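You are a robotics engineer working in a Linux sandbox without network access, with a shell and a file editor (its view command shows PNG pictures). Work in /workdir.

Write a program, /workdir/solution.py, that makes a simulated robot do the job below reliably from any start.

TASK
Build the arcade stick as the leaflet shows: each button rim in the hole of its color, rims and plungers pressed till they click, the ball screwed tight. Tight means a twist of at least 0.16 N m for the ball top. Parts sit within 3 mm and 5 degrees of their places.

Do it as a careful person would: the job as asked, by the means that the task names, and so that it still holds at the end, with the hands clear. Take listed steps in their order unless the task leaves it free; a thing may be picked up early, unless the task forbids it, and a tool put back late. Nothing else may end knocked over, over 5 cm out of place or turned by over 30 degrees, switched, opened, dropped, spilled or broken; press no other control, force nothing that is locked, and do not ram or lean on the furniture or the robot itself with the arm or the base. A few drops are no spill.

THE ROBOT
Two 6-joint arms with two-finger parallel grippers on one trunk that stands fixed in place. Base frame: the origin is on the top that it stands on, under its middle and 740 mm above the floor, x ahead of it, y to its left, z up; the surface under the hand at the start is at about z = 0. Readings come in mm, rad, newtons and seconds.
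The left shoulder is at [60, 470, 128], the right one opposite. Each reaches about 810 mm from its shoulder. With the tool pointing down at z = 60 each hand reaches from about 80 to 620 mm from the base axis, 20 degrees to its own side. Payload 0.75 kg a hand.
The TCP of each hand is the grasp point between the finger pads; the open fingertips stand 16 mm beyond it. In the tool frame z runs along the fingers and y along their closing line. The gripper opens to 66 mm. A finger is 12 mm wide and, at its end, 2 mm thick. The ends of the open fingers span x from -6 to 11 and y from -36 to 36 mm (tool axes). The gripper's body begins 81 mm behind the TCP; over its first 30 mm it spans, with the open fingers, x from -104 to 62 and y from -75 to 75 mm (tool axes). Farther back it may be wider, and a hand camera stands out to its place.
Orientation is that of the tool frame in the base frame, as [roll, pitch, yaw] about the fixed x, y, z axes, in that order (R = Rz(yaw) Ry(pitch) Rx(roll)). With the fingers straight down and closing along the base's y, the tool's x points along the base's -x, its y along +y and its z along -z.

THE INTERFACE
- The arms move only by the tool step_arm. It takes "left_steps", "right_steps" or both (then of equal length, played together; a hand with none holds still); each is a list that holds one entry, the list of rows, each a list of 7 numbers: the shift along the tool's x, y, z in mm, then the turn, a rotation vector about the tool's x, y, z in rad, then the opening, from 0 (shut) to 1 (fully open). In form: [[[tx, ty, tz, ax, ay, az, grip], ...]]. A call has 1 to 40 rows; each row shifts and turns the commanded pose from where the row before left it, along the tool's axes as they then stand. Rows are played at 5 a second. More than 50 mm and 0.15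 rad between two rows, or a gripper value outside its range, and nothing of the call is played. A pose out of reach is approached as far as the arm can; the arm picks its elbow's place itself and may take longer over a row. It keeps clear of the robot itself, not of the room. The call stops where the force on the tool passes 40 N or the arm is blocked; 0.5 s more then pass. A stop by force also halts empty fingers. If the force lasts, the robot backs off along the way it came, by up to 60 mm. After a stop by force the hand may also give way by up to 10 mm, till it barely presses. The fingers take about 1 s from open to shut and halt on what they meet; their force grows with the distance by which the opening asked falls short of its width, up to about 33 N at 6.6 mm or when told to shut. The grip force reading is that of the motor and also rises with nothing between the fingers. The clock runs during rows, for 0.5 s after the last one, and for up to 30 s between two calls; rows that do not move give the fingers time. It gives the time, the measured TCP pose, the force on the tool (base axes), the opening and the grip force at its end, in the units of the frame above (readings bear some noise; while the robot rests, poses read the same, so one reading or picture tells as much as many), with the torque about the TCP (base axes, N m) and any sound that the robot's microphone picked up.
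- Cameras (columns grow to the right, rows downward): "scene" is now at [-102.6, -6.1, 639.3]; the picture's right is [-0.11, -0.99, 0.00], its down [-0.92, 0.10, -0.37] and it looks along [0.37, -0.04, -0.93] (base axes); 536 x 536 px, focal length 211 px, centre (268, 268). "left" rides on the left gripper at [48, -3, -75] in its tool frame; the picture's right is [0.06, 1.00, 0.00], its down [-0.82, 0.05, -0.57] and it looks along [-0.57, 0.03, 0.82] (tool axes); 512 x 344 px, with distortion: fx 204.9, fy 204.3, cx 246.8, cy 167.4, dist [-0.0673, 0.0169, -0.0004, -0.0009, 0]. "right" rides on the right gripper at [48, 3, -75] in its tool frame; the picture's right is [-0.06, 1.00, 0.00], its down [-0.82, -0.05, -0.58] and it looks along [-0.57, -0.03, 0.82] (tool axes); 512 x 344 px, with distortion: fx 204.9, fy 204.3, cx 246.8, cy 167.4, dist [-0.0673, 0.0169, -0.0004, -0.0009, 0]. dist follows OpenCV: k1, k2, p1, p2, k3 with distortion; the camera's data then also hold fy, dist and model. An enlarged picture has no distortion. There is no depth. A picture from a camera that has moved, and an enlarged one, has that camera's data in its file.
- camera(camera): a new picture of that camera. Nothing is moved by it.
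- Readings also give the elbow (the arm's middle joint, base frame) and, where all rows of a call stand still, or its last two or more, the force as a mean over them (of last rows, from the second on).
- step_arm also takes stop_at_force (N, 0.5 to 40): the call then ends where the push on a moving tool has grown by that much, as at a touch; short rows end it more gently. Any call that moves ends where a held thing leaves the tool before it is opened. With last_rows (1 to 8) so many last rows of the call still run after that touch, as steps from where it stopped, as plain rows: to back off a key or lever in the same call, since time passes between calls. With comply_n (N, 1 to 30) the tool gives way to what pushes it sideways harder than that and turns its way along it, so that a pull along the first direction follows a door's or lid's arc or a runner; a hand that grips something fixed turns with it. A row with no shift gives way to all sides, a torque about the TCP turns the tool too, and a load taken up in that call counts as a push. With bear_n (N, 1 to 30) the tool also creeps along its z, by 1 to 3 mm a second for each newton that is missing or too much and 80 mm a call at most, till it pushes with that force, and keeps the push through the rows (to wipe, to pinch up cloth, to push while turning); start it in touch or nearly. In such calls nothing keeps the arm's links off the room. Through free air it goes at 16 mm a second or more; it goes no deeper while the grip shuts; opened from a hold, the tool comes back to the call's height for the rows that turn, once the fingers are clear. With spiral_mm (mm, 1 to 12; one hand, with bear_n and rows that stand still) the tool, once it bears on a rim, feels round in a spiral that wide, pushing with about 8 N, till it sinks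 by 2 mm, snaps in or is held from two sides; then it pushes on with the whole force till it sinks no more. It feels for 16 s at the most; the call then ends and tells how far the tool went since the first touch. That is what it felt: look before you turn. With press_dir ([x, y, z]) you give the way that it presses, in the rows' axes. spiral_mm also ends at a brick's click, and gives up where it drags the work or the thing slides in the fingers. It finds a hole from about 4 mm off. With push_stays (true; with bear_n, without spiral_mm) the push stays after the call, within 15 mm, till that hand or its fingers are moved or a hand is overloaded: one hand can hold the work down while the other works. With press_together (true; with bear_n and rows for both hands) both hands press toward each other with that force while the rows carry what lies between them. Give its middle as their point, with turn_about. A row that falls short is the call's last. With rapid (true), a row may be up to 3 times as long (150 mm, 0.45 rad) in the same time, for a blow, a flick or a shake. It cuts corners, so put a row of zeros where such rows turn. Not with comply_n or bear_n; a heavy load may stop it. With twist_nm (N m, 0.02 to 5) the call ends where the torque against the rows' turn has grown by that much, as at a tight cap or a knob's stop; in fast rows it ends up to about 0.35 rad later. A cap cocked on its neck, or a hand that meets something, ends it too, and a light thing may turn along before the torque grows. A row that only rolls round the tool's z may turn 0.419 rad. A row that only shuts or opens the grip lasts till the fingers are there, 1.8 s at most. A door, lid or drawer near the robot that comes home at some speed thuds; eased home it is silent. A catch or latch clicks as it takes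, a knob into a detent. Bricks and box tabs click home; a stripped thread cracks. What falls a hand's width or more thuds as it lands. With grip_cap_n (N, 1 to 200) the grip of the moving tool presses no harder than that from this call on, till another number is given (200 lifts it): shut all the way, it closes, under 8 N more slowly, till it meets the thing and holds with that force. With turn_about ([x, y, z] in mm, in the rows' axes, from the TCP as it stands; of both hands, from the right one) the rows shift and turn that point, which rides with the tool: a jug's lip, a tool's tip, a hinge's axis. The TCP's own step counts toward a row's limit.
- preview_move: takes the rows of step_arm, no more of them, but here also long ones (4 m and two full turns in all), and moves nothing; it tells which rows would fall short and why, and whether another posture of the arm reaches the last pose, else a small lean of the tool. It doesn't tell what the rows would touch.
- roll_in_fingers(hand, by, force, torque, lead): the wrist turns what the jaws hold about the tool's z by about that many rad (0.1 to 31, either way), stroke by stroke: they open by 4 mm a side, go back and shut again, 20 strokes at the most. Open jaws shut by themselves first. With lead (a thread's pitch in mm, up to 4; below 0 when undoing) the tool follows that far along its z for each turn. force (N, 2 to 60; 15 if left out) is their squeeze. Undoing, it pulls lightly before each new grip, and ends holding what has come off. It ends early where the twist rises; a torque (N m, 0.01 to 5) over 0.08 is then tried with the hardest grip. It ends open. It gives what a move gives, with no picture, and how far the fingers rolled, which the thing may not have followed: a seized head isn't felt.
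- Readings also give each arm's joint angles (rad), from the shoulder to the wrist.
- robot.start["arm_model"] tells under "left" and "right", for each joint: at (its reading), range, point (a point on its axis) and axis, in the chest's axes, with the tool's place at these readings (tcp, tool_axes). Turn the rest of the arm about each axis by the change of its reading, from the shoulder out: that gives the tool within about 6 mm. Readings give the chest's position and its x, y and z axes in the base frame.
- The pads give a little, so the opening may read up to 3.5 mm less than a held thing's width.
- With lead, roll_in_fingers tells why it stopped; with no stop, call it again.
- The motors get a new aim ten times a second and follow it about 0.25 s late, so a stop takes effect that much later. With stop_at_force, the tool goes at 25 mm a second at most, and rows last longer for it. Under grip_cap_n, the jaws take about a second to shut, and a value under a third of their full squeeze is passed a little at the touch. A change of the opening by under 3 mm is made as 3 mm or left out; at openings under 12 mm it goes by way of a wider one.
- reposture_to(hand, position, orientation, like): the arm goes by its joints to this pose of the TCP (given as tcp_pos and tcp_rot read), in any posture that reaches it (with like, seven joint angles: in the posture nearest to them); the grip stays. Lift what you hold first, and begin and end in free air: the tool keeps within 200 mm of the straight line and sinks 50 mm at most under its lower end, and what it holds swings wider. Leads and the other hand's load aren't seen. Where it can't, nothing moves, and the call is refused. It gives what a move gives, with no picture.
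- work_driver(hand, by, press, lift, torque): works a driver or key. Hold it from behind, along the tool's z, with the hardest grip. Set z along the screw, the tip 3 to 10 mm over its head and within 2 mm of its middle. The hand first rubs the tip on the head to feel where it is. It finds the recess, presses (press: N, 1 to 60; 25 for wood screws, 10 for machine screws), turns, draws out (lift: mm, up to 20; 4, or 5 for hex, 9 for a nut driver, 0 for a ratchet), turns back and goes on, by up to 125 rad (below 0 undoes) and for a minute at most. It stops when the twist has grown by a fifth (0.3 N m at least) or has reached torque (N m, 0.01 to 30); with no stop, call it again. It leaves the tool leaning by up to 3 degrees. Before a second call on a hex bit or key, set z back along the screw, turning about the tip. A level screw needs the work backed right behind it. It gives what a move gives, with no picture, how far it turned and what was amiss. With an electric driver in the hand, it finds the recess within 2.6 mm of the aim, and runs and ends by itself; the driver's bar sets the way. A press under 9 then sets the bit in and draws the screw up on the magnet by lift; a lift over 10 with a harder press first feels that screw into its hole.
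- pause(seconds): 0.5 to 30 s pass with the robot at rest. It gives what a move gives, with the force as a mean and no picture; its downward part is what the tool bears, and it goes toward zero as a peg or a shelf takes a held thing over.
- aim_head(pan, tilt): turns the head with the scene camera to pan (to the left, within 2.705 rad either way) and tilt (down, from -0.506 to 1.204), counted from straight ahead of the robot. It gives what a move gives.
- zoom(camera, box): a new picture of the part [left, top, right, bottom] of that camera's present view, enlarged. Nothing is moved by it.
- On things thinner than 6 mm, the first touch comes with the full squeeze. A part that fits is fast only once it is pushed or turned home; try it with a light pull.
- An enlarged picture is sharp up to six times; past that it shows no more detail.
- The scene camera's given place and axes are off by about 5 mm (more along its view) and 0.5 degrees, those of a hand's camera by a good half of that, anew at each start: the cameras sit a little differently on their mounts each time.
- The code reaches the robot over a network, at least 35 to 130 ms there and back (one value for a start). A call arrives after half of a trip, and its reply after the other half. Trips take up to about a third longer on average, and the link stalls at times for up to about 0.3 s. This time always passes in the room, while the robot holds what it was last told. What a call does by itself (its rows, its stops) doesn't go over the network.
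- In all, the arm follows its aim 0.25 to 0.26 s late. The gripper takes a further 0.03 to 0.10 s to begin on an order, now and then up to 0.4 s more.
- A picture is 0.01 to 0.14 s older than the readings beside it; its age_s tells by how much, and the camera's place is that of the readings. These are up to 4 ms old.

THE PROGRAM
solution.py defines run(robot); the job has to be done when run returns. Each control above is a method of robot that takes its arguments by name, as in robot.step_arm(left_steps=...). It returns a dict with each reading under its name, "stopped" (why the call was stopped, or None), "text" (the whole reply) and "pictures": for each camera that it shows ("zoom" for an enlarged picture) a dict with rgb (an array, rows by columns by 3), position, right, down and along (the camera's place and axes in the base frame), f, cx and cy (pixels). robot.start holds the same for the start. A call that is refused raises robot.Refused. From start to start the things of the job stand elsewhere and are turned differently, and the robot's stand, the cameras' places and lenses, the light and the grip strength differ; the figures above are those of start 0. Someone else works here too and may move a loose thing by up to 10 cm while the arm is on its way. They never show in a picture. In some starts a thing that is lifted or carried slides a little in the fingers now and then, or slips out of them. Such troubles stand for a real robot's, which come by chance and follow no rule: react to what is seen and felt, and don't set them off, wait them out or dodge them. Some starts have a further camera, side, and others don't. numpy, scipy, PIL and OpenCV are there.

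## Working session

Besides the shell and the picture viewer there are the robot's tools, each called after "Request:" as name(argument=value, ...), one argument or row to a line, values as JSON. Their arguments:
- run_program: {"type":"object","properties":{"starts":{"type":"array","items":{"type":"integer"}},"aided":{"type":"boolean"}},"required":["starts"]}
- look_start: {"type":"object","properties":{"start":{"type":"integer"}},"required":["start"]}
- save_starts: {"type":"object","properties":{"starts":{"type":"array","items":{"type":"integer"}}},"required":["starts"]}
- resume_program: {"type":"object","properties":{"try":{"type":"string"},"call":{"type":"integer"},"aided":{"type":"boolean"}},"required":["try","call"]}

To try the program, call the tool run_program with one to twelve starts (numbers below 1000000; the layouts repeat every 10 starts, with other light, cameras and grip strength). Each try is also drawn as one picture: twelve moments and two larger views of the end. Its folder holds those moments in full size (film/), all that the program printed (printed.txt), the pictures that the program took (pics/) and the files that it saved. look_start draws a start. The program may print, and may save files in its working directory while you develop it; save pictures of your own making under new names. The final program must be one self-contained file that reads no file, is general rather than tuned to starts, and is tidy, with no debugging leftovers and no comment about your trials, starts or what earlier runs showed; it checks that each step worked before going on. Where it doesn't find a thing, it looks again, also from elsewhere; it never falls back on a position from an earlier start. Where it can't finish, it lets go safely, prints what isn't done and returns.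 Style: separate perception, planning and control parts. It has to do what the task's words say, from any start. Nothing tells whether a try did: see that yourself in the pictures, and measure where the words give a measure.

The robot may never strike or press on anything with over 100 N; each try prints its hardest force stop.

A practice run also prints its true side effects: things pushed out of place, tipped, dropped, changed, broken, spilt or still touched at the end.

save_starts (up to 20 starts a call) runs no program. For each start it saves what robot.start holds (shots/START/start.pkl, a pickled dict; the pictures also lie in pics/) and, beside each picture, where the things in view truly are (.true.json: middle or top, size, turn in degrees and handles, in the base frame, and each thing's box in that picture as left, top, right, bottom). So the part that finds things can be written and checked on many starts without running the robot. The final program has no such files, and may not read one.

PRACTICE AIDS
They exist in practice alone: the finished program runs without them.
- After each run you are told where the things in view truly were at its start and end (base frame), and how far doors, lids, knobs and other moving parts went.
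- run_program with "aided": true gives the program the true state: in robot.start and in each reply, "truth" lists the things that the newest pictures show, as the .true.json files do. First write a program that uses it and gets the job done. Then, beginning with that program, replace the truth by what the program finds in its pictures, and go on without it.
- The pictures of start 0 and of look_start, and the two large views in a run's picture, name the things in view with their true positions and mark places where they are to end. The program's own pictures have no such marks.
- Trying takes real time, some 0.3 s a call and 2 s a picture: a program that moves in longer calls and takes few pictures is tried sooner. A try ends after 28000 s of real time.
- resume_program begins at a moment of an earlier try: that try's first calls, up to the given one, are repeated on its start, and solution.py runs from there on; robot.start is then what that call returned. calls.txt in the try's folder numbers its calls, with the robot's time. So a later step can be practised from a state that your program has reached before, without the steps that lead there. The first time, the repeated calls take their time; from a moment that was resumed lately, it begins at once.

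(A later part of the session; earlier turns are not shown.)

```bash
cd /workdir && cat src/k_arm.py src/l_room.py src/m_plan.py
```

```text
# ----------------------------------------------------------------------------------------------
# Planning
# ----------------------------------------------------------------------------------------------

def facing(yaw, lean=0.0):
    """Tool axes: fingers down, the camera looking toward yaw; lean tips the fingers that way."""
    return turn(UP * yaw) @ turn([0, -lean, 0]) @ np.diag([-1.0, 1, -1])


def tools_at(point, local, yaws, leans):
    """For all these yaws and leans, the poses that put a point of the tool's frame on a point."""
    turned = [facing(yaw, lean) for lean in leans for yaw in yaws]
    return np.array([pose(point - axes @ local, axes) for axes in turned])


def raised(tools, height):
    return pose(UP * height) @ tools


def angle_about(axis, first, second):
    return np.arctan2(np.sum(np.cross(first, second) * axis, -1), np.sum(first * second, -1))


class Arm:
    """An arm's geometry, and how its true pose differs from its readings.

    The errors are six joint offsets, the camera's shift and turn, the base's shift and tilt."""

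    SPREAD = np.r_[[0.03] * 3, [0.06] * 3, [3.5] * 3, [0.006] * 3, 15, 15, 1, [0.005] * 2]

    def __init__(self, start, side):
        model = start["arm_model"][side]
        joints = np.array([*(model["point"][k] for k in (1, 3, 5)), model["tcp"]])
        self.links = np.linalg.norm(np.diff(joints, axis=0), axis=1)
        self.shoulder = joints[0] + start["chest position"]
        self.mount = inverse(read_tool(start, side)) @ View(start["pictures"][side]).camera
        self.errors = np.zeros(len(self.SPREAD))

    @property
    def base(self):
        return nudge(pose(self.shoulder), np.r_[self.errors[12:], 0]) @ pose(-self.shoulder)

    @property
    def foot(self):
        return apply(self.base, self.shoulder) * [1, 1, 0]

    def joints(self, tools):
        """A point on each of the six joints' axes, and their directions, with the elbow up."""
        upper, fore, hand = self.links
        along = tools[..., :3, 2]
        wrist = tools[..., :3, 3] - hand * along
        span = wrist - self.shoulder
        stretch = np.linalg.norm(span, axis=-1, keepdims=True)
        out = unit(span * [1, 1, 0])
        rise = np.arcsin(span[..., 2:] / stretch) + np.arccos(
            np.clip((upper ** 2 + stretch ** 2 - fore ** 2) / (2 * upper * stretch), -1, 1))
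        elbow = self.shoulder + upper * (np.cos(rise) * out + np.sin(rise) * UP)
        normal, forearm = np.cross(UP, out), unit(wrist - elbow)
        return ([self.shoulder, self.shoulder, elbow, wrist, wrist, wrist],
                [UP, normal, normal, forearm, unit(np.cross(forearm, along)), along])

    def bends(self, tools):
        """Stretch, forearm roll, wrist pitch and wrist roll at these true poses."""
        tools = inverse(self.base) @ tools
        pivots, (_, normal, _, forearm, hinge, along) = self.joints(tools)
        return (np.linalg.norm(pivots[3] - self.shoulder, axis=-1),
                angle_about(forearm, normal, hinge), angle_about(hinge, forearm, along),
                angle_about(along, hinge, tools[..., :3, 1]))

    def usage(self, tools):
        """How near these poses bring a joint to its end: 0 when far from it, 1 when just short."""
        stretch, twist, pitch, roll = self.bends(tools)
        return np.max([0 * roll, (stretch - 520) / 74, (240 - stretch) / 75, (0.65 - pitch) / 0.37,
                       (pitch - 1.75) / 0.3, (abs(twist) - 0.7) / 1.2, (abs(roll) - 2.45) / 0.4],
                      axis=0)

    def strain(self, tools):
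        used = self.usage(tools)
        return np.where(used < 1, 3 * used ** 2, BARRED)

    def offset(self, tool, offsets):
        for pivot, axis, angle in reversed(list(zip(*self.joints(tool), offsets))):
            spin = turn(axis * angle)
            tool = pose(pivot - spin @ pivot, spin) @ tool
        return tool

    def true(self, reading):
        return self.base @ self.offset(reading, self.errors[:6])

    def reading_for(self, tool):
        return self.offset(inverse(self.base) @ tool, -self.errors[:6])

    def camera(self, tool):
        return tool @ pose(self.errors[6:9], turn(self.errors[9:12])) @ self.mount

    def calibrate(self, case, sightings):
        """Fits the errors to sightings of the case's circles; gives each one's typical miss."""
        def misses(errors):
            self.errors = errors
            return [circle_misses(inverse(case) @ self.camera(self.true(reading)), rays, owners)
                    for reading, rays, owners in sightings]

        for soft in (20.0, 2.0, 0.3):
            self.errors = robust_fit(lambda errors: np.concatenate(misses(errors)), self.errors,
                                     self.SPREAD, soft, 1.8)
        return [float(np.median(np.abs(each))) for each in misses(self.errors)]


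PINCH = np.array([4.0, 0.0, 12.0])   # where the ends of the pads hold a part, in the tool's frame
TIPS = np.array([4.0, 0.0, 16.0])


def box_points(low, high, step):
    spans = [np.linspace(a, b, int((b - a) / step) + 2) for a, b in zip(low, high)]
    return np.stack(np.meshgrid(*spans), -1).reshape(-1, 3)


def finger_points(gap):
    """Points on the fingers when they stand this far apart, in the tool's frame."""
    points = []
    for back in (0, 4, 8, 14, 20, 28, 36, 46, 58, 70, 85):
        near, far = 9 + 0.19 * back, -1 - 0.38 * back
        thick, thin = 2 + min(0.47 * back, 26), 2 + 0.11 * back
        for x, y in ((near, 0), (near, thick), (far, thin), ((near + far) / 2, (thick + thin) / 2)):
            points += [(x, sign * (gap / 2 + y), 16 - back) for sign in (-1, 1)]
    return np.array(points)


BODY_POINTS = np.vstack([box_points((-45, -75, -125), (40, 75, -81), 28),
                         box_points((-104, -25, -111), (-60, 25, -81), 28),
                         box_points((-115, -25, -160), (-115, 25, -111), 28),
                         box_points((-35, -35, -235), (35, 35, -160), 45),
                         [(x, y, z) for x, z in ((65, -63), (78, -82), (48, -75), (60, -120))
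                          for y in (-24, 0, 24)]])


CLOSE = ((2, -2), (4, -2), (8, -2))
CLEAR = ((6, 4), (16, 9), (30, 20))
WIDE = ((8, 12), (20, 24), (34, 34))


def glide(first, last, step=30.0, long_way=False):
    """Poses on the straight way to the last one, turning about the vertical as asked."""
    spin = wrap(azimuth(last[:3, 1]) - azimuth(first[:3, 1]))
    spin -= long_way * np.copysign(2 * np.pi, spin)
    tip = turn_vector(first[:3, :3].T @ turn(-UP * spin) @ last[:3, :3])
    shift = last[:3, 3] - first[:3, 3]
    count = int(max(np.linalg.norm(shift) / step, np.linalg.norm([spin, *tip]) / 0.115)) + 1
    return [pose(first[:3, 3] + share * shift,
                 turn(UP * spin * share) @ first[:3, :3] @ turn(tip * share))
            for share in np.arange(1, count + 1) / count]


def plan_route(arm, room, local, first, last):
    """The cheapest of several ways between two poses, or None if the joints allow none."""
    inward = -np.sign(arm.foot[1])
    lowest = max(first[2, 3], last[2, 3])
    ways = [([first, last], False)]
    for height in [lowest] + [z for z in (110, 140, 175, 220) if z > lowest + 10]:
        start, end = (raised(tool, height - tool[2, 3]) for tool in (first, last))
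        ways += [([first, start, end, last], long_way) for long_way in (False, True)]
        for bearing in (0.3, 0.8):
            place = arm.foot + 310 * heading(inward * bearing) + UP * height
            via = pose(place, facing(inward * bearing))
            ways += [([first, start, via, end, last], False), ([first, via, last], False)]
    best = (np.inf, None)
    for corners, long_way in ways:
        route = []
        for a, b in zip(corners, corners[1:]):
            if np.abs(a - b).max() > 1e-6:
                route += glide(a, b, long_way=long_way and a is corners[1]) + [b]
        tools = np.array(route or [last])
        used = arm.usage(tools)
        if used.max() < max(1.05, arm.usage(first) + 0.02):
            cost = np.sum(0.6 * used ** 2 + room.crowding(tools, local, WIDE) + 0.3)
            best = min(best, (cost, tools), key=lambda way: way[0])
    return best[1]


YAWS = np.arange(24) * np.pi / 12
LEANS = np.radians(np.arange(-172.5, 181, 7.5))
HOVER = 52.0
OPEN_HAND = np.vstack([BODY_POINTS, finger_points(66)])


def in_sight(distance):
    """A point of the tool's frame that the camera sees well, at this distance."""
    return np.array([48, 0, -75]) + distance * np.array([-0.24, 0, 0.97])


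def calibration_poses(arm, room, case, count):
    """Poses that look at the case from postures as unlike as can be, in order of wrist roll."""
    tools = np.concatenate([tools_at(case[:3, 3], in_sight(distance), YAWS,
                                     (-0.5, -0.25, 0.05, 0.35, 0.6)) for distance in (190, 260)])
    tools = tools[arm.strain(tools) + room.crowding(tools, OPEN_HAND, ((38, 35),)) < 2.5]
    if len(tools) < count:
        return tools
    traits = np.column_stack(arm.bends(tools)) / [110, 0.4, 0.4, 1.2]
    chosen = [int(np.argmax(traits[:, 3]))]
    while len(chosen) < count:
        apart = np.linalg.norm(traits[:, None] - traits[chosen], axis=2).min(axis=1)
        chosen.append(int(np.argmax(apart)))
    return tools[sorted(chosen, key=lambda k: traits[k, 3])]


def search_points(bench):
    """A coarse grid over the table and the case's top, where parts may lie."""
    points = PLACES[110:440:15, 130:680:15].reshape(-1, 3)
    return points + UP * (10 + CASE_TOP * bench.on_case(points))[:, None]


def lookouts(arm, lens, room, blinds, points):
    """Poses to search from, and for each one the points that its camera has a good view of."""
    spots = [np.array([x, y, 10.0]) for x in range(40, 601, 70) for y in range(-480, 481, 80)]
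    tools = np.concatenate([tools_at(spot, in_sight(255), YAWS[::3], (-0.15, 0.25))
                            for spot in spots if np.linalg.norm(spot - arm.foot) < 620])
    tools = tools[arm.strain(tools) < 2.2]
    tools = tools[room.crowding(tools, OPEN_HAND, ((36, 35),)) == 0]
    corners = points[:, None] + circle(26, 0, 6)
    sights = []
    for tool in tools:
        lens.camera = arm.camera(tool)
        rays = lens.camera[:3, 3] - points
        clear = [blinds.gaps(points + share * rays, 0) > 0 for share in (0.06, 0.15, 0.4)]
        sights.append(lens.sees(lens.project(corners)).all(axis=1) & np.all(clear, axis=0)
                      & (unit(rays)[:, 2] > 0.7))
    return tools, np.array(sights).reshape(len(tools), len(points))


@lru_cache(None)
def grips(kind):
    """Poses of the tool in a part's frame, by lean and yaw.  The ball is held on the tool's axis."""
    if kind is BALL:
        return tools_at(UP * kind.hold, TIPS * UP, YAWS, [0.0])[None]
    rows = []
    for lean in LEANS:
        corner = 4 * abs(np.cos(lean)) + 5 * abs(np.sin(lean))
        height = kind.hold + corner if abs(lean) < 1.8 else kind.height - 10 - corner
        rows.append(tools_at(UP * height, PINCH, YAWS, [lean]))
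    return np.array(rows)


def opening_for(kind, spare=16):
    return 2 * kind.radius + spare


@dataclass
class Move:
    """One arm takes a part with one of its grips, and brings it to a goal with another yaw."""
    arm: Arm
    lean: int
    pick: np.ndarray
    place: np.ndarray
    goal: Part
    final: bool


class Planner:
    """Weighs the ways of taking hold of a part, by the joints' strain and the room around."""

    STOPOVER = 9.0

    def __init__(self, arms, bench, without=None):
        self.arms, self.bench = arms, bench
        self.room = bench.room([arm.foot for arm in arms], without)
        self.clutter = bench.clutter()

    def costs(self, arm, tools, gap, hover=HOVER):
        costs = np.full(tools.shape[:-2], BARRED)
        usable = (tools[..., 2, 2] < -0.5) & (abs(tools[..., 2, 1]) < 0.14)
        costs[usable] = np.maximum(arm.strain(tools[usable]),
                                   arm.strain(raised(tools[usable], hover)))
        usable = costs < BARRED
        if usable.any():
            tools = tools[usable]
            for local, margins in ((finger_points(gap), CLOSE), (BODY_POINTS, CLEAR)):
                costs[usable] += self.room.crowding(tools, local, margins)
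                costs[usable] += np.minimum(self.clutter.crowding(tools, local, margins) / 2, 10)
            costs[usable] += 1.5 * (1 + tools[:, 2, 2]) / 0.13
        return costs

    def grip_costs(self, part, spare=16, hover=HOVER):
        """The cost of each grip of a part, by arm, lean and yaw."""
        tools, gap = part.frame @ grips(part.kind), opening_for(part.kind, spare)
        return np.array([self.costs(arm, tools, gap, hover) for arm in self.arms])

    def stopovers(self, part, goal):
        """Ways of setting a part down on the table in between, each with a cost of its detour."""
        def detour(spot):
            return (np.linalg.norm(spot - part.middle) + np.linalg.norm(spot - goal.middle)) / 250

        poses = stances(part.kind, 0.0)[:1]
        if part.frame[2, 2] < 0.9:
            poses += [Part(part.kind, along_axis(UP * part.kind.radius, heading(yaw)))
                      for yaw in YAWS[::3]]
        return [(Part(part.kind, pose(spot) @ each.frame), self.STOPOVER + detour(spot))
                for spot in sorted(self.bench.free_spots(), key=detour)[:90] for each in poses]

    def next_move(self, part, step):
        """The first move of the cheapest chain that brings the part to the step's place."""
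        goal = self.bench.seated(step, step.drop)
        ways = [part, part.flipped()] if part.kind.either_way and part.frame[2, 2] < 0.5 else [part]
        starts = np.array([self.grip_costs(way) for way in ways])
        first = starts.min(axis=(0, 3))
        stops, tolls = [goal], np.zeros(1)
        tables = [self.grip_costs(goal, 8, step.entry - step.drop + 40)]
        if (first + tables[0].min(axis=2)).min() > first.min() + self.STOPOVER + 4:
            more = self.stopovers(part, goal)
            stops, tolls = stops + [stop for stop, _ in more], np.array([0] + [t for _, t in more])
            tables += [self.grip_costs(stop) for stop in stops[1:]]
        best = np.array(tables).min(axis=3)
        onward = np.r_[0, np.full(len(stops) - 1, np.inf)]
        for _ in range(3):
            after = (best + onward[:, None, None]).min(axis=0)
            onward[1:] = tolls[1:] + (best[1:] + after).min(axis=(1, 2), initial=np.inf)
        totals = first + best + onward[:, None, None]
        if totals.min() >= BARRED:
            return None
        stop, arm, lean = np.unravel_index(np.argmin(totals), totals.shape)
        way, yaw = np.unravel_index(np.argmin(starts[:, arm, lean]), (len(ways), len(YAWS)))
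        pick = ways[way].frame @ grips(part.kind)[lean, yaw]
        places = stops[stop].frame @ grips(part.kind)[lean]
        rolls = self.arms[arm].bends(np.array([pick, *places]))[3]
        place = places[np.argmin(tables[stop][arm, lean] + 0.2 * abs(rolls[1:] - rolls[0]))]
        part.frame = ways[way].frame
        return Move(self.arms[arm], lean, pick, place, stops[stop], stop == 0)

    def fingertip_press(self, top, gap, arm, near):
        """The pose in which the fingertips, this far apart, press on a point."""
        tools = np.concatenate([tools_at(top, TIPS + [4 * np.clip(lean / 0.15, -1, 1), 0, 0], YAWS,
                                         [lean]) for lean in LEANS[abs(LEANS) < 0.7]])
        costs = self.costs(arm, tools, gap, 30) + 0.3 * abs(arm.bends(tools)[3] - arm.bends(near)[3])
        return tools[np.argmin(costs)] if costs.min() < BARRED else None
```

```bash
cd /workdir && cat src/p_hand.py src/q_scout.py devrun.py solution.py build.sh tile.py
```

```text
# ----------------------------------------------------------------------------------------------
# Control
# ----------------------------------------------------------------------------------------------

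class Trouble(Exception):
    """A step did not work."""


class Hand:
    """Moves one arm to true poses, and takes pictures with its camera."""

    SPAN = 66.0

    def __init__(self, robot, side):
        self.robot, self.side = robot, side
        self.arm = Arm(robot.start, side)
        self.lens = View(robot.start["pictures"][side])
        self.hide_fingers(self.lens, read_tool(robot.start, side), self.SPAN)
        self.gap, self.snaps = self.SPAN, 0
        self.note(robot.start)
        self.command, self.adrift = self.reading, True
        self.lead = np.zeros(6)   # by how much the command has to lead the soft arm
        self.held = None          # the part in the fingers, in the tool's frame

    def note(self, reply):
        self.reply = reply
        self.reading = read_tool(reply, self.side)
        self.width = reply[self.side + "_gripper_width"]
        self.force = np.array(reply[self.side + "_ft_force"], float)
        self.snaps += "snap" in reply["text"].partition("heard")[2]

    @property
    def tool(self):
        return self.arm.true(self.reading)

    @property
    def load(self):
        return Part(self.held.kind, self.tool @ self.held.frame)

    def play(self, aims, **options):
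        """Leads the command through these poses; tells if it got to the end."""
        for at in range(0, len(aims), 40):
            rows = []
            for aim in aims[at:at + 40]:
                step, self.command = inverse(self.command) @ aim, aim
                rows.append([*step[:3, 3].tolist(), *turn_vector(step[:3, :3]).tolist(),
                             self.gap / self.SPAN])
            self.note(self.robot.step_arm(**{self.side + "_steps": [rows]}, **options))
            if self.reply["stopped"] or "short by" in self.reply["text"]:
                self.lose_track()
                return False
        return True

    def lose_track(self):
        self.command, self.adrift, self.lead = self.reading, True, np.zeros(6)

    def anchor(self):
        """In free air: makes the robot's commanded pose and the one kept here the same again."""
        if self.adrift:
            angles = Rotation.from_matrix(self.command[:3, :3]).as_euler("xyz")
            with suppress(self.robot.Refused):
                self.note(self.robot.reposture_to(
                    hand=self.side, position=self.command[:3, 3].tolist(),
                    orientation=angles.tolist(), like=list(self.reply[self.side + "_joint angles"])))
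                self.adrift = False

    def follow(self, tools):
        aims = [self.arm.reading_for(tool) for tool in tools]
        self.lead = np.zeros(6)
        return self.play(glide(self.command, aims[0], 40) + aims[1:])

    def creep(self, goal, sideways=1.0):
        """One short move.  What the arm falls short by is added to the lead for the next one."""
        aim = self.arm.reading_for(goal)
        if not self.play(glide(self.command, nudge(aim, self.lead), 8)):
            return False
        gains = np.array([sideways, sideways, 1, *[0.7 * sideways] * 3])
        self.lead = self.lead + gains * difference(aim, self.reading)
        return True

    def approach(self, goal, heights):
        """Comes down to the goal in stages, so that the joints' friction is the same in each."""
        for height in heights:
            if not self.creep(raised(goal, height)):
                raise Trouble("the hand was stopped on its way down")

    def sink(self, goal, give):
        """Goes down in small steps: to the goal, till something snaps, till the force is at its
        limit, or till the command lies by `give` beyond what holds the hand up.  Gives the rest."""
        free, snaps = self.lead[2], self.snaps
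        for _ in range(45):
            rest = self.tool[2, 3] - goal[2, 3]
            beyond = free - self.lead[2]
            if rest < 0.5 or self.snaps > snaps or beyond > give or self.force[2] > 35:
                break
            if not self.creep(raised(goal, max(rest - 2.5, 0)), 1.0 if beyond < 1.5 else 0.3):
                break
        return self.tool[2, 3] - goal[2, 3]

    def relax(self):
        """Takes the push off what the hand touches."""
        self.lead = np.zeros(6)
        self.play(glide(self.command, raised(self.reading, 3), 8))

    def rise(self, height):
        return self.follow(glide(self.tool, raised(self.tool, height), 15))

    def set_gap(self, gap):
        self.gap = float(np.clip(gap, 0, self.SPAN))
        self.play([self.command])

    @staticmethod
    def hide_fingers(view, tool, gap):
        points = finger_points(gap)
        for finger in (points[points[:, 1] > 0], points[points[:, 1] < 0]):
            view.hidden |= view.mask(view.silhouette(apply(tool, finger)), view.focal[0] / 80)

    def look(self, points=None):
        """An enlarged picture that takes in these points, or the whole view."""
        self.lens.camera = self.arm.camera(self.tool)
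        reply = self.robot.zoom(camera=self.side, box=box_around(self.lens, points))
        view = View(reply["pictures"]["zoom"])
        view.reading = view.camera @ inverse(self.arm.mount)
        view.camera = self.arm.camera(self.arm.true(view.reading))
        self.hide_fingers(view, self.arm.true(view.reading), max(self.width, 0.1))
        return view

    def look_at(self, point, radius):
        return self.look(point + radius * np.vstack([np.eye(3), -np.eye(3)]))


class Scout:
    """Takes the hands around the table, and finds out with their cameras what is where."""

    def __init__(self, robot):
        self.robot = robot
        self.hands = [Hand(robot, side) for side in ("left", "right")]
        self.arms = [hand.arm for hand in self.hands]
        self.bench = None

    def room(self, without=None):
        return self.bench.room([arm.foot for arm in self.arms], without)

    @staticmethod
    def berth(hand):
        return pose(hand.arm.foot + [290, 0, 200], facing(0))

    def park(self, hand):
        if np.linalg.norm(hand.tool[:3, 3] - self.berth(hand)[:3, 3]) > 40:
            self.move(hand, self.berth(hand))

    def move(self, hand, goal):
        hand.anchor()
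        local = [BODY_POINTS, finger_points(max(hand.gap, hand.width))]
        local += [hand.held.points[::3]] if hand.held else []
        route = plan_route(hand.arm, self.room(), np.vstack(local), hand.tool, goal)
        if route is None or not hand.follow(route):
            raise Trouble(f"the {hand.side} hand did not get to its goal")

    def travel(self, hand, goal):
        """Moves a hand through free air, with the other one out of its way."""
        self.park(self.hands[1 - self.hands.index(hand)])
        self.move(hand, goal)

    def find_case(self):
        view = View(self.robot.start["pictures"]["scene"])
        case, votes = search_case(view, (270, 0), 220, np.radians(np.arange(0, 360, 2)))
        self.bench = Bench(case)

    def calibrate(self, hand):
        """Looks at the case from several postures, and fits the arm's errors to what it sees."""
        case, sightings = self.bench.case, []
        yaws = azimuth(case[:3, 0]) + np.radians(np.arange(-10, 11, 2))
        for tool in calibration_poses(hand.arm, self.room(), case, 8):
            self.travel(hand, tool)
            hand.play([hand.command] * 2)
            view = hand.look(case_corners(case, 10 if len(sightings) < 2 else -10))
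            seen, _ = search_case(view, case[:2, 3], 60, yaws)
            seen, count = fit_case(view, seen, 15, 0.08, slacks=(6, 5, 4, 3, 2, 1.5, 1, 1))
            if count > 120:
                pixels, owners = trace_circles(view, seen, 1.0)
                sightings.append((view.reading, view.rays(pixels) @ view.camera[:3, :3], owners))
                misses = hand.arm.calibrate(case, sightings)
        if len(sightings) < 4 or max(misses) > 0.6:
            raise Trouble(f"the {hand.side} hand's views of the case do not agree")

    def scan(self, hand, colors):
        """One look around: a closer look at each patch that may be a part, and the bare table."""
        view = hand.look()
        labels = label_pixels(view)
        for color in colors:
            for point in self.bench.suspects(view, labels, color):
                kinds = [kind for kind in KINDS if kind.color == color]
                part = recognize(hand.look_at(point, 34), kinds, point, 0.0)
                if part:
                    self.bench.add(part)
        self.bench.take_in(view, labels)

    def search(self, weigh, found, least):
        """Looks around from the poses that show most of what is still wanted, till found() or till
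        no pose shows as much as `least`.  weigh(points) tells how much each is wanted at first."""
        points, room = search_points(self.bench), self.room()
        blinds = self.bench.room([arm.foot for arm in self.arms], guess=False)
        wanted = weigh(points)
        options = [(hand, *lookouts(hand.arm, hand.lens, room, blinds, points))
                   for hand in self.hands]
        last = self.hands[1]
        while not found():
            choices = []
            for hand, tools, sights in options:
                away = np.linalg.norm(tools[:, :3, 3] - hand.tool[:3, 3], axis=1)
                worth = (sights @ wanted) / (1 + away / 900 + 0.7 * (hand is not last))
                k = np.argmax(worth)
                choices.append((worth[k], hand, tools[k], sights[k]))
            worth, last, tool, sight = max(choices, key=lambda choice: choice[0])
            if worth < least:
                return False
            wanted = np.where(sight, 0.08 * wanted, wanted)
            last.gap = last.SPAN
            self.travel(last, tool)
            last.play([last.command])
            missing = {kind.color for kind in self.bench.missing()}
            self.scan(last, [color for color in SEARCH_ORDER if color in missing])
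        return True

    def survey(self):
        bench = self.bench
        self.search(lambda points: 1.0 - bench.on_case(points), lambda: False, 9)
        bench.place_leaflet()
        self.search(lambda points: 1.0 - bench.on_case(points) - 0.9 * bench.is_bare(points),
                    lambda: not bench.missing(), 0.5)
"""Dev harness: logging, drawing and state saving around core.py"""
import sys, os, pickle, time, traceback
import core
from core import *
from dev import extra
np.set_printoptions(suppress=True,precision=1,linewidth=170)
DEG=np.array([1,1,1,57.3,57.3,57.3])
class R:
    def __init__(s,robot,n=0): s.r=robot; s.n=n; s.start=robot.start; s.Refused=robot.Refused; s.t=0
    def __getattr__(s,name):
        fn=getattr(s.r,name)
        def g(**kw):
            try: r=fn(**kw)
            except s.Refused as e: print('REFUSED',name,e); raise
            s.n+=1; s.t=r.get('time',s.t); x=extra(r) if name!='zoom' else ('heard' in r['text'] and r['text'][-80:])
            if x and name!='reposture_to' or r.get('stopped'): print(f'  [{s.n}] {name}:',r.get('stopped') or '',x)
            return r
        return g
ROB=[None]; T0=time.time()
def wrapf(obj,name,after):
    fn=getattr(obj,name)
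    def g(*a,**k):
        r=fn(*a,**k); after(r,*a,**k); return r
    setattr(obj,name,g)
def draw(view,part,tag,guess=None):
    im=np.ascontiguousarray(view.rgb.astype(np.uint8)[:,:,::-1])
    for p,c in ((guess,(255,0,255)),(part,(0,255,0))):
        if p is not None:
            for u in view.project(apply(p.frame,outline(view,p.kind,p.frame)[0])): cv2.circle(im,(int(u[0]*4-2),int(u[1]*4-2)),4,c,-1,cv2.LINE_AA,2)
    n=f'v{ROB[0].n:04d}_{tag}'.replace(' ','_'); os.makedirs('v',exist_ok=True); cv2.imwrite(f'v/{n}.jpg',im)
    d=dict(view.__dict__); d['steps']={}; d['rgb']=view.rgb.astype(np.uint8)
    pickle.dump((d,[(p.kind.name,p.frame) if p is not None else None for p in (part,guess)]),open(f'v/{n}.pkl','wb'))
def hook():
    def idf(r,view,hull,kinds,level):
        p,sc=r; print(f'  [{ROB[0].n}] identify',kinds[0].color,'->',p and p.kind.name,round(sc,2),p and p.middle,p and p.frame[:3,2]); draw(view,p,'id_'+kinds[0].color)
    wrapf(core,'identify',idf)
    def cal(r,s,case,sight):
        if len(sight)>=7: e=s.errors; print('  cal',np.round(r,2).tolist(),np.degrees(e[:6]),e[6:9],e[12:15],np.degrees(e[15:]).round(2).tolist())
    wrapf(Arm,'calibrate',cal)
    wrapf(Scout,'move',lambda r,s,h,g:print(f' [{ROB[0].n}] t={ROB[0].t:.0f}/{time.time()-T0:.0f} move',h.side,g[:3,3],'off',difference(h.tool,g)*DEG))
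    wrapf(Hand,'creep',lambda r,h,g,*a:print(f'   [{ROB[0].n}] creep z={g[2,3]:.1f}',difference(h.tool,g)*DEG,'lead',h.lead[:3],'F',h.force,'w',h.width))
class P(pickle.Pickler):
    def persistent_id(s,o):
        if isinstance(o,R): return 'robot'
        if isinstance(o,Kind): return 'K%d'%KINDS.index(o)
        if isinstance(o,Step): return 'S%d'%STEPS.index(o)
class U(pickle.Unpickler):
    def persistent_load(s,i): return ROB[0] if i=='robot' else (KINDS if i[0]=='K' else STEPS)[int(i[1:])]
def save(job,tag):
    os.makedirs('st',exist_ok=True); P(open(f'st/{ROB[0].n}.pkl','wb')).dump(job); print('SAVED',tag,'at call',ROB[0].n)
def loadjob(f): return U(open(f,'rb')).load()
def loadview(f):
    d,ps=pickle.load(open(f,'rb')); v=View.__new__(View); v.__dict__.update(d); v.rgb=v.rgb.astype(np.float32)
    return v,*[p and Part([k for k in KINDS if k.name==p[0]][0],p[1]) for p in ps]
def begin(robot,n=0):
    sys.stdout=open('out.txt','w',buffering=1); ROB[0]=R(robot,n); hook(); return ROB[0]
def bmap(b,f='map.png'):
    im=np.dstack([b.covered*160,b.bare*160,(b.clutter().map>0)*200]).astype(np.uint8)
    im[b.room().map>0]//=2; im[b.room().map>0]+=80
    cv2.imwrite(f,im[100:475,50:750][::-1,::-1])
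import sys; sys.path.insert(0,'/workdir')
from devrun import *
def run(robot):
    r=begin(robot)
    try:
        s=Scout(r); s.find_case()
        for h in s.hands: s.calibrate(h)
        save(s,'cal'); s.survey(); save(s,'survey'); bmap(s.bench)
        print('missing',[k.name for k in s.bench.missing()],len(s.bench.loose),s.bench.leaflet[:3,3],time.time()-T0)
    except Exception: traceback.print_exc(file=sys.stdout)
#!/bin/bash
cd /workdir; cat src/[a-y]_*.py > core.py
import sys,cv2,numpy as np,glob
# usage: tile.py out cols scale files...
out=sys.argv[1]; cols=int(sys.argv[2]); sc=float(sys.argv[3]); fs=sys.argv[4:]
ims=[]
for f in fs:
    im=cv2.imread(f); im=cv2.resize(im,None,fx=sc,fy=sc,interpolation=cv2.INTER_AREA if sc<1 else cv2.INTER_CUBIC)
    cv2.putText(im,f.split('/')[-1][:-4],(3,14),0,0.45,(0,255,0),1); ims.append(im)
h=max(i.shape[0] for i in ims); w=max(i.shape[1] for i in ims)
rows=(len(ims)+cols-1)//cols
M=np.zeros((rows*h,cols*w,3),np.uint8)
for k,i in enumerate(ims): M[k//cols*h:k//cols*h+i.shape[0],k%cols*w:k%cols*w+i.shape[1]]=i
cv2.imwrite(out,M)
```

```bash
cd /workdir && cat truth.py dev.py; ls runs runs/014_start0 runs/014_start0/v | head -80; cat runs/014_start0/out.txt | cut -c1-200 | head -90
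```

```text
import json,glob,numpy as np
def things(s):
    out=[]
    for f in glob.glob(f'/workdir/shots/{s}/pics/*.true.json'):
        d=json.load(open(f)); d=d if isinstance(d,list) else d.get('things',d)
        for t in d:
            if not any(o['name']==t['name'] and np.linalg.norm(np.subtract(o['centre'],t['centre']))<8 for o in out): out.append(t)
    return out
if __name__=='__main__':
    for s in (0,20,10):
        print(s,[(t['name'][:9],t['centre'][:2]) for t in sorted(things(s),key=lambda t:(t['name'],t['centre']))])
    names={}
    for s in range(20):
        for t in things(s): names.setdefault(t['name'],[]).append((s,t['centre'],t['size'],t['yaw']))
    for n,v in names.items():
        print(n,len(v),v[0])
import numpy as np, cv2, os, sys, time, pickle
from scipy.spatial.transform import Rotation as Rot
np.set_printoptions(suppress=True,precision=2,linewidth=170)
class Log:
    def __init__(s,robot):
        s.r=robot; s.n=0; s.start=robot.start; s.last=dict(robot.start); s.f=open('log.pkl','wb'); s.Refused=robot.Refused
        s.dump('start',{},robot.start)
    def dump(s,name,kw,r):
        d={k:v for k,v in r.items() if k!='pictures'}
        d['pictures']={c:{k:v for k,v in p.items() if k!='rgb'} for c,p in r.get('pictures',{}).items()}
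        pickle.dump(dict(n=s.n,name=name,kw=kw,r=d,state={k:v for k,v in s.last.items() if k not in('pictures','arm_model','text','truth')},wall=time.time()),s.f); s.f.flush()
    def __getattr__(s,name):
        fn=getattr(s.r,name)
        def g(**kw):
            r=fn(**kw); s.n+=1
            s.last.update({k:v for k,v in r.items() if k!='pictures'})
            s.dump(name,kw,r); return r
        return g
def load(d):
    out=[]
    with open(d+'/log.pkl','rb') as f:
        while True:
            try: out.append(pickle.load(f))
            except EOFError: return out
def down(yaw=0,lean=0,roll=0):
    # yaw: azimuth of camera look direction; lean>0: fingers point along the look direction
    return Rot.from_euler('z',yaw).as_matrix()@Rot.from_euler('y',-lean).as_matrix()@Rot.from_euler('x',roll).as_matrix()@np.diag([-1.,1,-1])
class Arm:
    def __init__(s,r,side):
        s.r=r; s.side=side; s.p,s.R=s.read(); s.g=s.r.last[side+'_gripper_width']/66
        s.g=min(1,s.g)
    def read(s):
        l=s.r.last
        return np.array(l[s.side+'_tcp_pos'],float),Rot.from_euler('xyz',l[s.side+'_tcp_rot']).as_matrix()
    def rows(s,p,R,step=30,turn=0.12,n=None):
        p=np.array(p,float); w=Rot.from_matrix(s.R.T@R).as_rotvec()
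        if n is None: n=int(max(1,np.ceil(np.linalg.norm(p-s.p)/step),np.ceil(np.linalg.norm(w)/turn)))
        rows=[]; Rc=s.R
        for i in range(n):
            rows.append([*map(float,Rc.T@(p-s.p)/n),*map(float,w/n),float(s.g)]); Rc=Rc@Rot.from_rotvec(w/n).as_matrix()
        s.p=p; s.R=R; return rows
    def go(s,p,R=None,step=30,turn=0.12,still=0,n=None,**kw):
        rows=s.rows(p,s.R if R is None else R,step,turn,n)+[[0,0,0,0,0,0,float(s.g)]]*still
        r=s.r.step_arm(**{s.side+'_steps':[rows]},**kw)
        q,Q=s.read()
        print(s.r.n,s.side,'cmd',s.p,'err',q-s.p,np.degrees(Rot.from_matrix(Q@s.R.T).as_rotvec()),'F',r[s.side+'_ft_force'],'w',r[s.side+'_gripper_width'],r['stopped'] or '',extra(r))
        return r
    def grip(s,g,n=1,**kw):
        s.g=g
        return s.go(s.p,n=n,**kw)
def extra(r):
    return ' | '.join(l for l in r['text'].split('\n') if not l.startswith(('time','left_','right_','chest','head pan','left joints allow','right joints allow','truth')))[:600]
def proj(p,P):
    d=np.array(P,float)-p['position']
    return np.array([p['cx']+p['f']*d@p['right']/(d@p['along']),p['cy']+p['f']*d@p['down']/(d@p['along'])])
runs:
002_start1
003_start0
004_start3
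004_start5
005_start0
006_start0
007_start15
007_start2
007_start4
008_start4
009_start0
009_start2
009_start4
010_start0
011_start0
012_start20
012_start21
012_start22
012_start23
012_start24
012_start25
012_start27
012_start28
012_start29
012_start6
014_start0
014_start1
014_start3
014_start6

runs/014_start0:
calls.txt
film
film.png
map.png
out.txt
pics
printed.txt
solution.py
st
v

runs/014_start0/v:
v0057_id_white.jpg
v0057_id_white.pkl
v0058_id_white.jpg
v0058_id_white.pkl
v0059_id_white.jpg
v0059_id_white.pkl
v0060_id_red.jpg
v0060_id_red.pkl
v0061_id_black.jpg
v0061_id_black.pkl
v0062_id_black.jpg
v0062_id_black.pkl
v0066_id_orange.jpg
v0066_id_orange.pkl
v0067_id_white.jpg
v0067_id_white.pkl
v0068_id_white.jpg
v0068_id_white.pkl
v0069_id_white.jpg
v0069_id_white.pkl
v0070_id_white.jpg
v0070_id_white.pkl
v0071_id_red.jpg
v0071_id_red.pkl
v0072_id_black.jpg
v0072_id_black.pkl
v0077_id_teal.jpg
v0077_id_teal.pkl
v0078_id_green.jpg
v0078_id_green.pkl
v0079_id_orange.jpg
v0079_id_orange.pkl
v0080_id_red.jpg
v0080_id_red.pkl
v0084_id_purple.jpg
v0084_id_purple.pkl
 [2] t=4/3 move right [ 349.9 -470.   200. ] off [ 1.6  0.7 -8.7  0.   1.7  0.2]
 [4] t=12/9 move left [200.   -9.5 146.8] off [ 1.9  0.8 -2.1  0.6  0.2 -0.3]
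 [7] t=15/14 move left [207.6 -35.6 157.3] off [ 0.9  2.6 -6.8  0.9  0.6  0.7]
 [10] t=18/17 move left [214.9 -38.1 227.3] off [-0.   1.3 -7.6  0.8  0.3  0.2]
 [13] t=20/20 move left [227.3 -16.8 146.8] off [ -0.3   0.6 -21.1   2.7   0.7   0.1]
 [16] t=29/28 move left [199.2 -61.  161.3] off [  1.9   0.8 -12.4   1.4   0.5   0.3]
 [19] t=32/32 move left [200.   10.3 213.5] off [ -1.2  -1.1 -19.5   2.6   0.6   0.1]
 [22] t=35/36 move left [200.   47.9 190.1] off [  0.3  -0.4 -15.7   2.3   0.8  -0.2]
  cal [0.1, 0.18, 0.09, 0.08, 0.07, 0.06, 0.08] [ 1.5 -0.4 -0.1 -4.3  0.3  2.3] [-5.7  1.3  6. ] [-7.8  2.9  0.2] [-0.09, 0.17]
 [25] t=40/41 move left [230.5 -46.4 155.5] off [ 1.1  1.6 -6.3  0.8  0.5  0.3]
  cal [0.11, 0.15, 0.09, 0.08, 0.08, 0.08, 0.09, 0.09] [ 1.8 -0.5 -0.  -4.3  0.3  2.6] [-5.8  1.3  6.4] [-9.5  2.   0.2] [-0.14, 0.22]
 [28] t=48/49 move left [340.4 472.  200. ] off [-6.3 -0.4 -3.2  0.1  1.  -0.1]
 [29] t=56/55 move right [224.9 -39.1 155.5] off [ 0.9 -1.8 -4.9 -0.5  0.2 -0.6]
 [32] t=59/60 move right [ 172.7 -111.2  146.8] off [ -1.1  -0.4 -10.6  -1.9   0.8  -0.2]
 [35] t=66/66 move right [ 229.  -172.1  190.1] off [ 0.3 -0.  -8.3 -1.3  0.9  0.6]
 [38] t=69/71 move right [200.8 -67.  161.3] off [ 0.9 -2.3 -4.9 -0.5  0.4 -0. ]
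 [41] t=73/74 move right [ 184.5 -121.7  143.6] off [ 0.2 -0.8 -9.6 -1.6  1.  -0. ]
 [44] t=77/80 move right [225.9 -49.1 227.3] off [-0.4  0.5 -6.2 -0.8  0.3  0.2]
 [47] t=81/85 move right [ 157.8 -106.2  143.6] off [  0.1  -0.6 -10.4  -1.8   0.4  -0.3]
  cal [0.12, 0.1, 0.14, 0.13, 0.13, 0.08, 0.16] [ 1.1  0.6 -0.1 -2.2 -0.6 -1.6] [-2.4 -0.4  0.2] [-5.2  0.2  0. ] [-0.27, -0.47]
 [50] t=89/93 move right [200.  -93.9 227.3] off [ 1.  -1.6 -2.7 -0.3  0.4 -0.2]
  cal [0.12, 0.1, 0.14, 0.14, 0.1, 0.13, 0.19, 0.11] [ 1.1  0.6 -0.  -2.2 -0.7 -1.6] [-2.6 -0.3  0.4] [-4.8  0.2  0.2] [-0.18, -0.49]
SAVED cal at call 52
 [53] t=94/99 move right [ 250.  -332.7  182.4] off [-0.5  0.1 -3.4 -0.4  0.6  0. ]
  [57] identify white -> white plunger 0.9 [  91.1 -344.9   15.3] [0. 0. 1.]
  [58] identify white -> white plunger 0.99 [ 252.2 -324.4   16.2] [0. 0. 1.]
  [59] identify white -> white plunger 0.82 [  53.3 -242.9   14.9] [0. 0. 1.]
  [60] identify red -> sleeve 0.86 [ 299.8 -455.3   14.3] [0. 0. 1.]
  [61] identify black -> black plunger 0.83 [ 163.4 -343.5    6. ] [-0.9 -0.5 -0. ]
  [62] identify black -> dust cover 0.96 [ 365.3 -266.1   14.5] [0. 0. 1.]
 [63] t=100/111 move right [ 402.7 -400.   182.4] off [-2.1  0.3 -5.  -0.1  0.5 -0.4]
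  [66] identify orange -> None 0.0 None None
  [67] identify white -> None 0.0 None None
  [68] identify white -> white plunger 0.4 [ 615.8 -250.4   13.1] [-1.  0. -0.]
  [69] identify white -> white plunger 0.93 [ 428.8 -453.2   16.1] [0. 0. 1.]
  [70] identify white -> white plunger 0.88 [ 396.2 -179.5   15.8] [0. 0. 1.]
  [71] identify red -> ball 0.98 [ 362.  -484.8   16.2] [0. 0. 1.]
  [72] identify black -> black plunger 0.84 [ 471.8 -404.5    5.3] [ 0.5 -0.9 -0. ]
 [73] t=104/123 move right [ 345.1 -469.8  200. ] off [ 1.8  2.2 -6.7  0.1  2.1 -0. ]
 [74] t=108/126 move left [390.  467.3 182.4] off [-3.   0.3 -3.8 -0.1  1.   0.5]
  [77] identify teal -> teal rim 0.89 [392.6 266.4  12.1] [0. 0. 1.]
  [78] identify green -> green rim 0.9 [307.  259.6  11.5] [0. 0. 1.]
  [79] identify orange -> orange rim 0.94 [483.1 221.   12.7] [0. 0. 1.]
  [80] identify red -> red rim 0.89 [243.9 261.5  11.2] [0. 0. 1.]
 [81] t=117/138 move left [180.  172.7 182.4] off [-0.7  1.8 -1.3  0.3 -0.1  0. ]
  [84] identify purple -> purple rim 0.89 [ 62.6 163.7  12. ] [0. 0. 1.]
  [85] identify blue -> blue rim 0.82 [319.1 138.5  12.2] [0. 0. 1.]
 [86] t=121/144 move left [189.  169.  182.4] off [-1.9  2.5 -4.7  0.5  0.2  0.1]
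  [89] identify yellow -> yellow rim 0.92 [  2.1 282.7  11.9] [0. 0. 1.]
  [90] identify white -> white plunger 0.43 [ 10.9 378.9   8.6] [0. 0. 1.]
 [91] t=127/152 move left [250.   67.3 182.4] off [-0.   1.2 -4.9  0.8  0.4  0.4]
 [94] t=136/160 move left [390.  412.7 182.4] off [-1.  -0.3  0.8  0.3  0.3  0.3]
 [97] t=139/164 move left [399.  409.  182.4] off [-2.3  0.4 -4.3  0.1  0.5  0.6]
  [100] identify white -> white plunger 0.38 [193.2 556.7   8.6] [0. 0. 1.]
 [101] t=143/169 move left [340.4 472.  200. ] off [ 1.2 -0.2 -6.9 -0.   1.6  0. ]
 [102] t=148/173 move right [ 171.  -231.   182.4] off [-0.7 -2.7 -2.7 -0.6  0.6 -0.3]
  [105] identify white -> white plunger 0.84 [   2.6 -128.2   14.3] [0. 0. 1.]
 [106] t=157/182 move right [ 250.  -252.7  182.4] off [ 0.6 -0.5 -6.1 -1.   1.1 -0.2]
 [109] t=162/187 move right [ 399.  -409.   182.4] off [ 0.   0.9  0.5 -0.   0.5  0. ]
 [112] t=170/194 move right [250.  -92.7 182.4] off [ 2.  -1.2  1.4 -0.2  0.2 -0.2]
  [115] identify pink -> pink rim 0.92 [407.5 -47.7  12.2] [0. 0. 1.]
 [116] t=173/198 move right [250.  -12.7 182.4] off [ 1.4 -2.3 -6.6 -0.4  0.3 -0.3]
 [120] t=184/208 move right [307.3   0.  182.4] off [ 1.3 -0.9 -6.5 -0.8  0.7 -0.3]
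SAVED survey at call 122
missing [] 19 [452. -40.   0.] 210.64308619499207
```

View /workdir/start0/pics/000_scene.png

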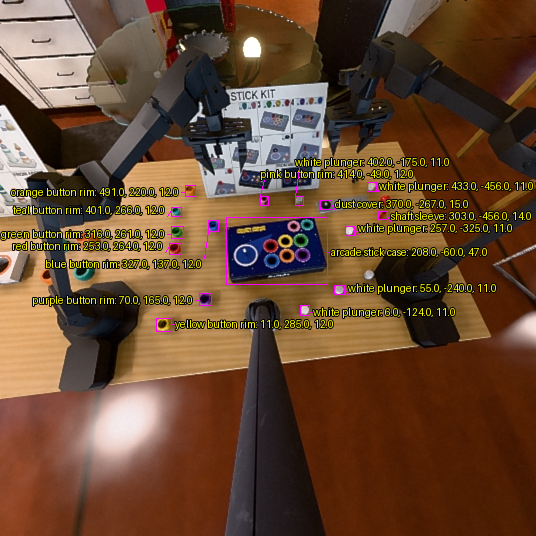

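```bash
cd /workdir && grep -h "identify" runs/014_start*/out.txt | awk '{ if ($0 ~ /plunger|ball|sleeve|cover/) print }' | sed 's/  */ /g' | cut -c1-110 | sort -k3,3 | awk '$7>0.66 || $8>0.66 || $6>0.66' | head -70; python3 truth.py | tail -32 | cut -c1-150
```

```text
 [101] identify black -> black plunger 0.89 [ 201.4 -329.8 7.6] [-1. -0.1 -0. ]
 [107] identify black -> black plunger 0.82 [ 53.3 -325.4 8.5] [-0.4 0.9 0. ]
 [110] identify black -> black plunger 0.32 [ 53.9 -18.1 10.5] [0. 0. 1.]
 [111] identify black -> black plunger 0.84 [358. -21.9 5.4] [-0.7 0.7 -0. ]
 [61] identify black -> black plunger 0.83 [ 163.4 -343.5 6. ] [-0.9 -0.5 -0. ]
 [62] identify black -> black plunger 0.76 [ 309.6 -498.8 3.9] [-0.3 -0.9 -0. ]
 [62] identify black -> black plunger 0.85 [ 178.6 -144.3 8.3] [ 0. -1. -0.]
 [62] identify black -> dust cover 0.96 [ 365.3 -266.1 14.5] [0. 0. 1.]
 [63] identify black -> dust cover 0.95 [ 379.1 -286.9 13.8] [0. 0. 1.]
 [63] identify black -> dust cover 0.98 [ 373.6 -152.6 14.7] [0. 0. 1.]
 [71] identify black -> dust cover 0.96 [ 414.3 -246.2 14.8] [0. 0. 1.]
 [72] identify black -> black plunger 0.84 [ 471.8 -404.5 5.3] [ 0.5 -0.9 -0. ]
 [72] identify black -> black plunger 0.85 [ 446.2 -323.3 5.8] [ 1. -0.1 -0. ]
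 [83] identify black -> black plunger 0.37 [280.2 582. 7. ] [ 0.9 0.5 -0.1]
 [92] identify black -> dust cover 0.7 [196.6 571.1 -7.9] [0. 0. 1.]
 [98] identify black -> black plunger 0.56 [343.1 58.1 9.3] [0. 0. 1.]
 [100] identify red -> ball 0.94 [ 117.1 -276.3 18.8] [0. 0. 1.]
 [60] identify red -> sleeve 0.86 [ 299.8 -455.3 14.3] [0. 0. 1.]
 [61] identify red -> ball 0.97 [ 206.6 -469.4 14.2] [0. 0. 1.]
 [61] identify red -> sleeve 0.89 [ 114.2 -137.8 14.4] [0. 0. 1.]
 [62] identify red -> sleeve 0.92 [ 290. -401.6 12.6] [0. 0. 1.]
 [63] identify red -> ball 0.94 [ 400.3 -143.9 18.7] [0. 0. 1.]
 [70] identify red -> sleeve 0.89 [ 412.1 -431.6 3.5] [ 1. -0. 0.]
 [71] identify red -> ball 0.98 [ 362. -484.8 16.2] [0. 0. 1.]
 [100] identify white -> white plunger 0.38 [193.2 556.7 8.6] [0. 0. 1.]
 [105] identify white -> white plunger 0.84 [ 2.6 -128.2 14.3] [0. 0. 1.]
 [57] identify white -> white plunger 0.46 [ 202.3 -321.4 13.1] [ 1. 0. -0.]
 [57] identify white -> white plunger 0.87 [ 259.5 -380.6 15.1] [0. 0. 1.]
 [57] identify white -> white plunger 0.9 [ 91.1 -344.9 15.3] [0. 0. 1.]
 [57] identify white -> white plunger 0.94 [ 211.8 -332. 13.7] [0. 0. 1.]
 [58] identify white -> white plunger 0.33 [ 383.1 -373.4 13.5] [0. 0. 1.]
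 [58] identify white -> white plunger 0.82 [ 117.6 -286.1 16.4] [0. 0. 1.]
 [58] identify white -> white plunger 0.94 [ 283.6 -290.5 15. ] [0. 0. 1.]
 [58] identify white -> white plunger 0.99 [ 252.2 -324.4 16.2] [0. 0. 1.]
 [59] identify white -> white plunger 0.82 [ 53.3 -242.9 14.9] [0. 0. 1.]
 [59] identify white -> white plunger 0.93 [ 214.8 -251.6 15.4] [0. 0. 1.]
 [59] identify white -> white plunger 0.93 [ 456.2 -190.2 14.5] [0. 0. 1.]
 [59] identify white -> white plunger 0.97 [ 247.4 -282.2 17. ] [0. 0. 1.]
 [60] identify white -> white plunger 0.93 [ 316.1 -256.8 15.7] [0. 0. 1.]
 [60] identify white -> white plunger 0.98 [ 272.2 -170.6 15.7] [0. 0. 1.]
 [61] identify white -> white plunger 0.86 [ 134.2 -113.8 16.3] [0. 0. 1.]
 [67] identify white -> white plunger 0.33 [ 661.8 -505.4 10.5] [-0. -1. 0.]
 [68] identify white -> white plunger 0.39 [ 602.2 -255.8 14.5] [ 0.4 -0.9 -0.1]
 [68] identify white -> white plunger 0.4 [ 615.8 -250.4 13.1] [-1. 0. -0.]
 [68] identify white -> white plunger 0.94 [ 439.3 -368.5 15. ] [0. 0. 1.]
 [69] identify white -> white plunger 0.91 [ 443.7 -392. 15.3] [0. 0. 1.]
 [69] identify white -> white plunger 0.93 [ 428.8 -453.2 16.1] [0. 0. 1.]
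 [69] identify white -> white plunger 0.93 [ 573.4 -203.1 14.3] [0. 0. 1.]
 [69] identify white -> white plunger 0.96 [ 576.9 -368.4 15.4] [0. 0. 1.]
 [70] identify white -> white plunger 0.88 [ 396.2 -179.5 15.8] [0. 0. 1.]
 [70] identify white -> white plunger 0.9 [ 252.8 -429.9 14.7] [0. 0. 1.]
 [70] identify white -> white plunger 0.98 [ 503.7 -369. 15.8] [0. 0. 1.]
 [90] identify white -> white plunger 0.43 [ 10.9 378.9 8.6] [0. 0. 1.]
 [91] identify white -> white plunger 0.39 [208.6 553.6 9.9] [-0.9 0.4 -0. ]
 [92] identify white -> white plunger 0.89 [143.7 64.5 16.1] [0. 0. 1.]
 [97] identify white -> white plunger 0.92 [329.5 -72.7 14.6] [0. 0. 1.]
0 [('arcade st', [208.0, -60.0]), ('blue butt', [327.0, 137.0]), ('dust cove', [370.0, -267.0]), ('green but', [316.0, 261.0]), ('orange bu', [491.0, 
20 [('arcade st', [208.0, -60.0]), ('blue butt', [327.0, 137.0]), ('dust cove', [370.0, -267.0]), ('green but', [316.0, 261.0]), ('orange bu', [491.0,
10 [('arcade st', [208.0, -60.0]), ('blue butt', [327.0, 137.0]), ('dust cove', [370.0, -267.0]), ('green but', [316.0, 261.0]), ('orange bu', [491.0,
arcade stick case 20 (0, [208.0, -60.0, 47.0], [298.0, 182.0, 94.0], -89.0)
dust cover 20 (0, [370.0, -267.0, 15.0], [38.0, 36.0, 4.0], -86.0)
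shaft sleeve 20 (0, [303.0, -456.0, 14.0], [15.0, 15.0, 28.0], -64.0)
red button rim 20 (0, [253.0, 264.0, 12.0], [35.0, 33.0, 24.0], -81.0)
yellow button rim 20 (0, [11.0, 285.0, 12.0], [35.0, 33.0, 24.0], 122.0)
green button rim 20 (0, [316.0, 261.0, 12.0], [35.0, 33.0, 24.0], -148.0)
blue button rim 20 (0, [327.0, 137.0, 12.0], [35.0, 33.0, 24.0], -165.0)
orange button rim 20 (0, [491.0, 220.0, 12.0], [35.0, 33.0, 24.0], 63.0)
purple button rim 20 (0, [70.0, 165.0, 12.0], [35.0, 33.0, 24.0], -130.0)
pink button rim 20 (0, [414.0, -49.0, 12.0], [29.0, 28.0, 24.0], 152.0)
teal button rim 20 (0, [401.0, 266.0, 12.0], [29.0, 28.0, 24.0], 40.0)
white plunger 98 (0, [55.0, -240.0, 11.0], [24.0, 24.0, 23.0], -169.0)
ball top 1 (6, [405.0, -142.0, 16.0], [34.0, 34.0, 32.0], -112.0)
peg block 1 (6, [411.0, -311.0, 11.0], [190.0, 48.0, 21.0], -98.0)
```

```bash
cd /workdir && python3 tile.py a.png 2 1.0 runs/014_start0/v/v0062_id_black.jpg $(grep -l xxxx /dev/null) runs/014_start3/v/v0071_id_black.jpg runs/014_start0/v/v0071_id_red.jpg runs/014_start0/v/v0061_id_black.jpg; grep -n "dust cover 0.9" runs/014_start*/out.txt; python3 -c "
import cv2;print(cv2.imread('/workdir/a.png').shape)"
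```

```text
runs/014_start0/out.txt:30:  [62] identify black -> dust cover 0.96 [ 365.3 -266.1   14.5] [0. 0. 1.]
runs/014_start1/out.txt:32:  [63] identify black -> dust cover 0.98 [ 373.6 -152.6   14.7] [0. 0. 1.]
runs/014_start3/out.txt:32:  [63] identify black -> dust cover 0.95 [ 379.1 -286.9   13.8] [0. 0. 1.]
runs/014_start6/out.txt:35:  [71] identify black -> dust cover 0.96 [ 414.3 -246.2   14.8] [0. 0. 1.]
(750, 1400, 3)[ WARN:0@0.011] global loadsave.cpp:275 findDecoder imread_('runs/014_start3/v/v0071_id_black.jpg'): can't open/read file: check file path/integrity
Traceback (most recent call last):
  File "/workdir/tile.py", line 6, in <module>
    im=cv2.imread(f); im=cv2.resize(im,None,fx=sc,fy=sc,interpolation=cv2.INTER_AREA if sc<1 else cv2.INTER_CUBIC)
                         ~~~~~~~~~~^^^^^^^^^^^^^^^^^^^^^^^^^^^^^^^^^^^^^^^^^^^^^^^^^^^^^^^^^^^^^^^^^^^^^^^^^^^^^^^
cv2.error: OpenCV(4.12.0) /io/opencv/modules/imgproc/src/resize.cpp:4208: error: (-215:Assertion failed) !ssize.empty() in function 'resize'
```

```bash
cd /workdir && python3 tile.py a.png 2 0.8 runs/014_start0/v/v0062_id_black.jpg runs/014_start6/v/v0071_id_black.jpg runs/014_start0/v/v0071_id_red.jpg runs/014_start0/v/v0061_id_black.jpg; python3 -c "
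import cv2;print(cv2.imread('/workdir/runs/014_start0/v/v0062_id_black.jpg').shape)"
```

```text
(346, 512, 3)
```

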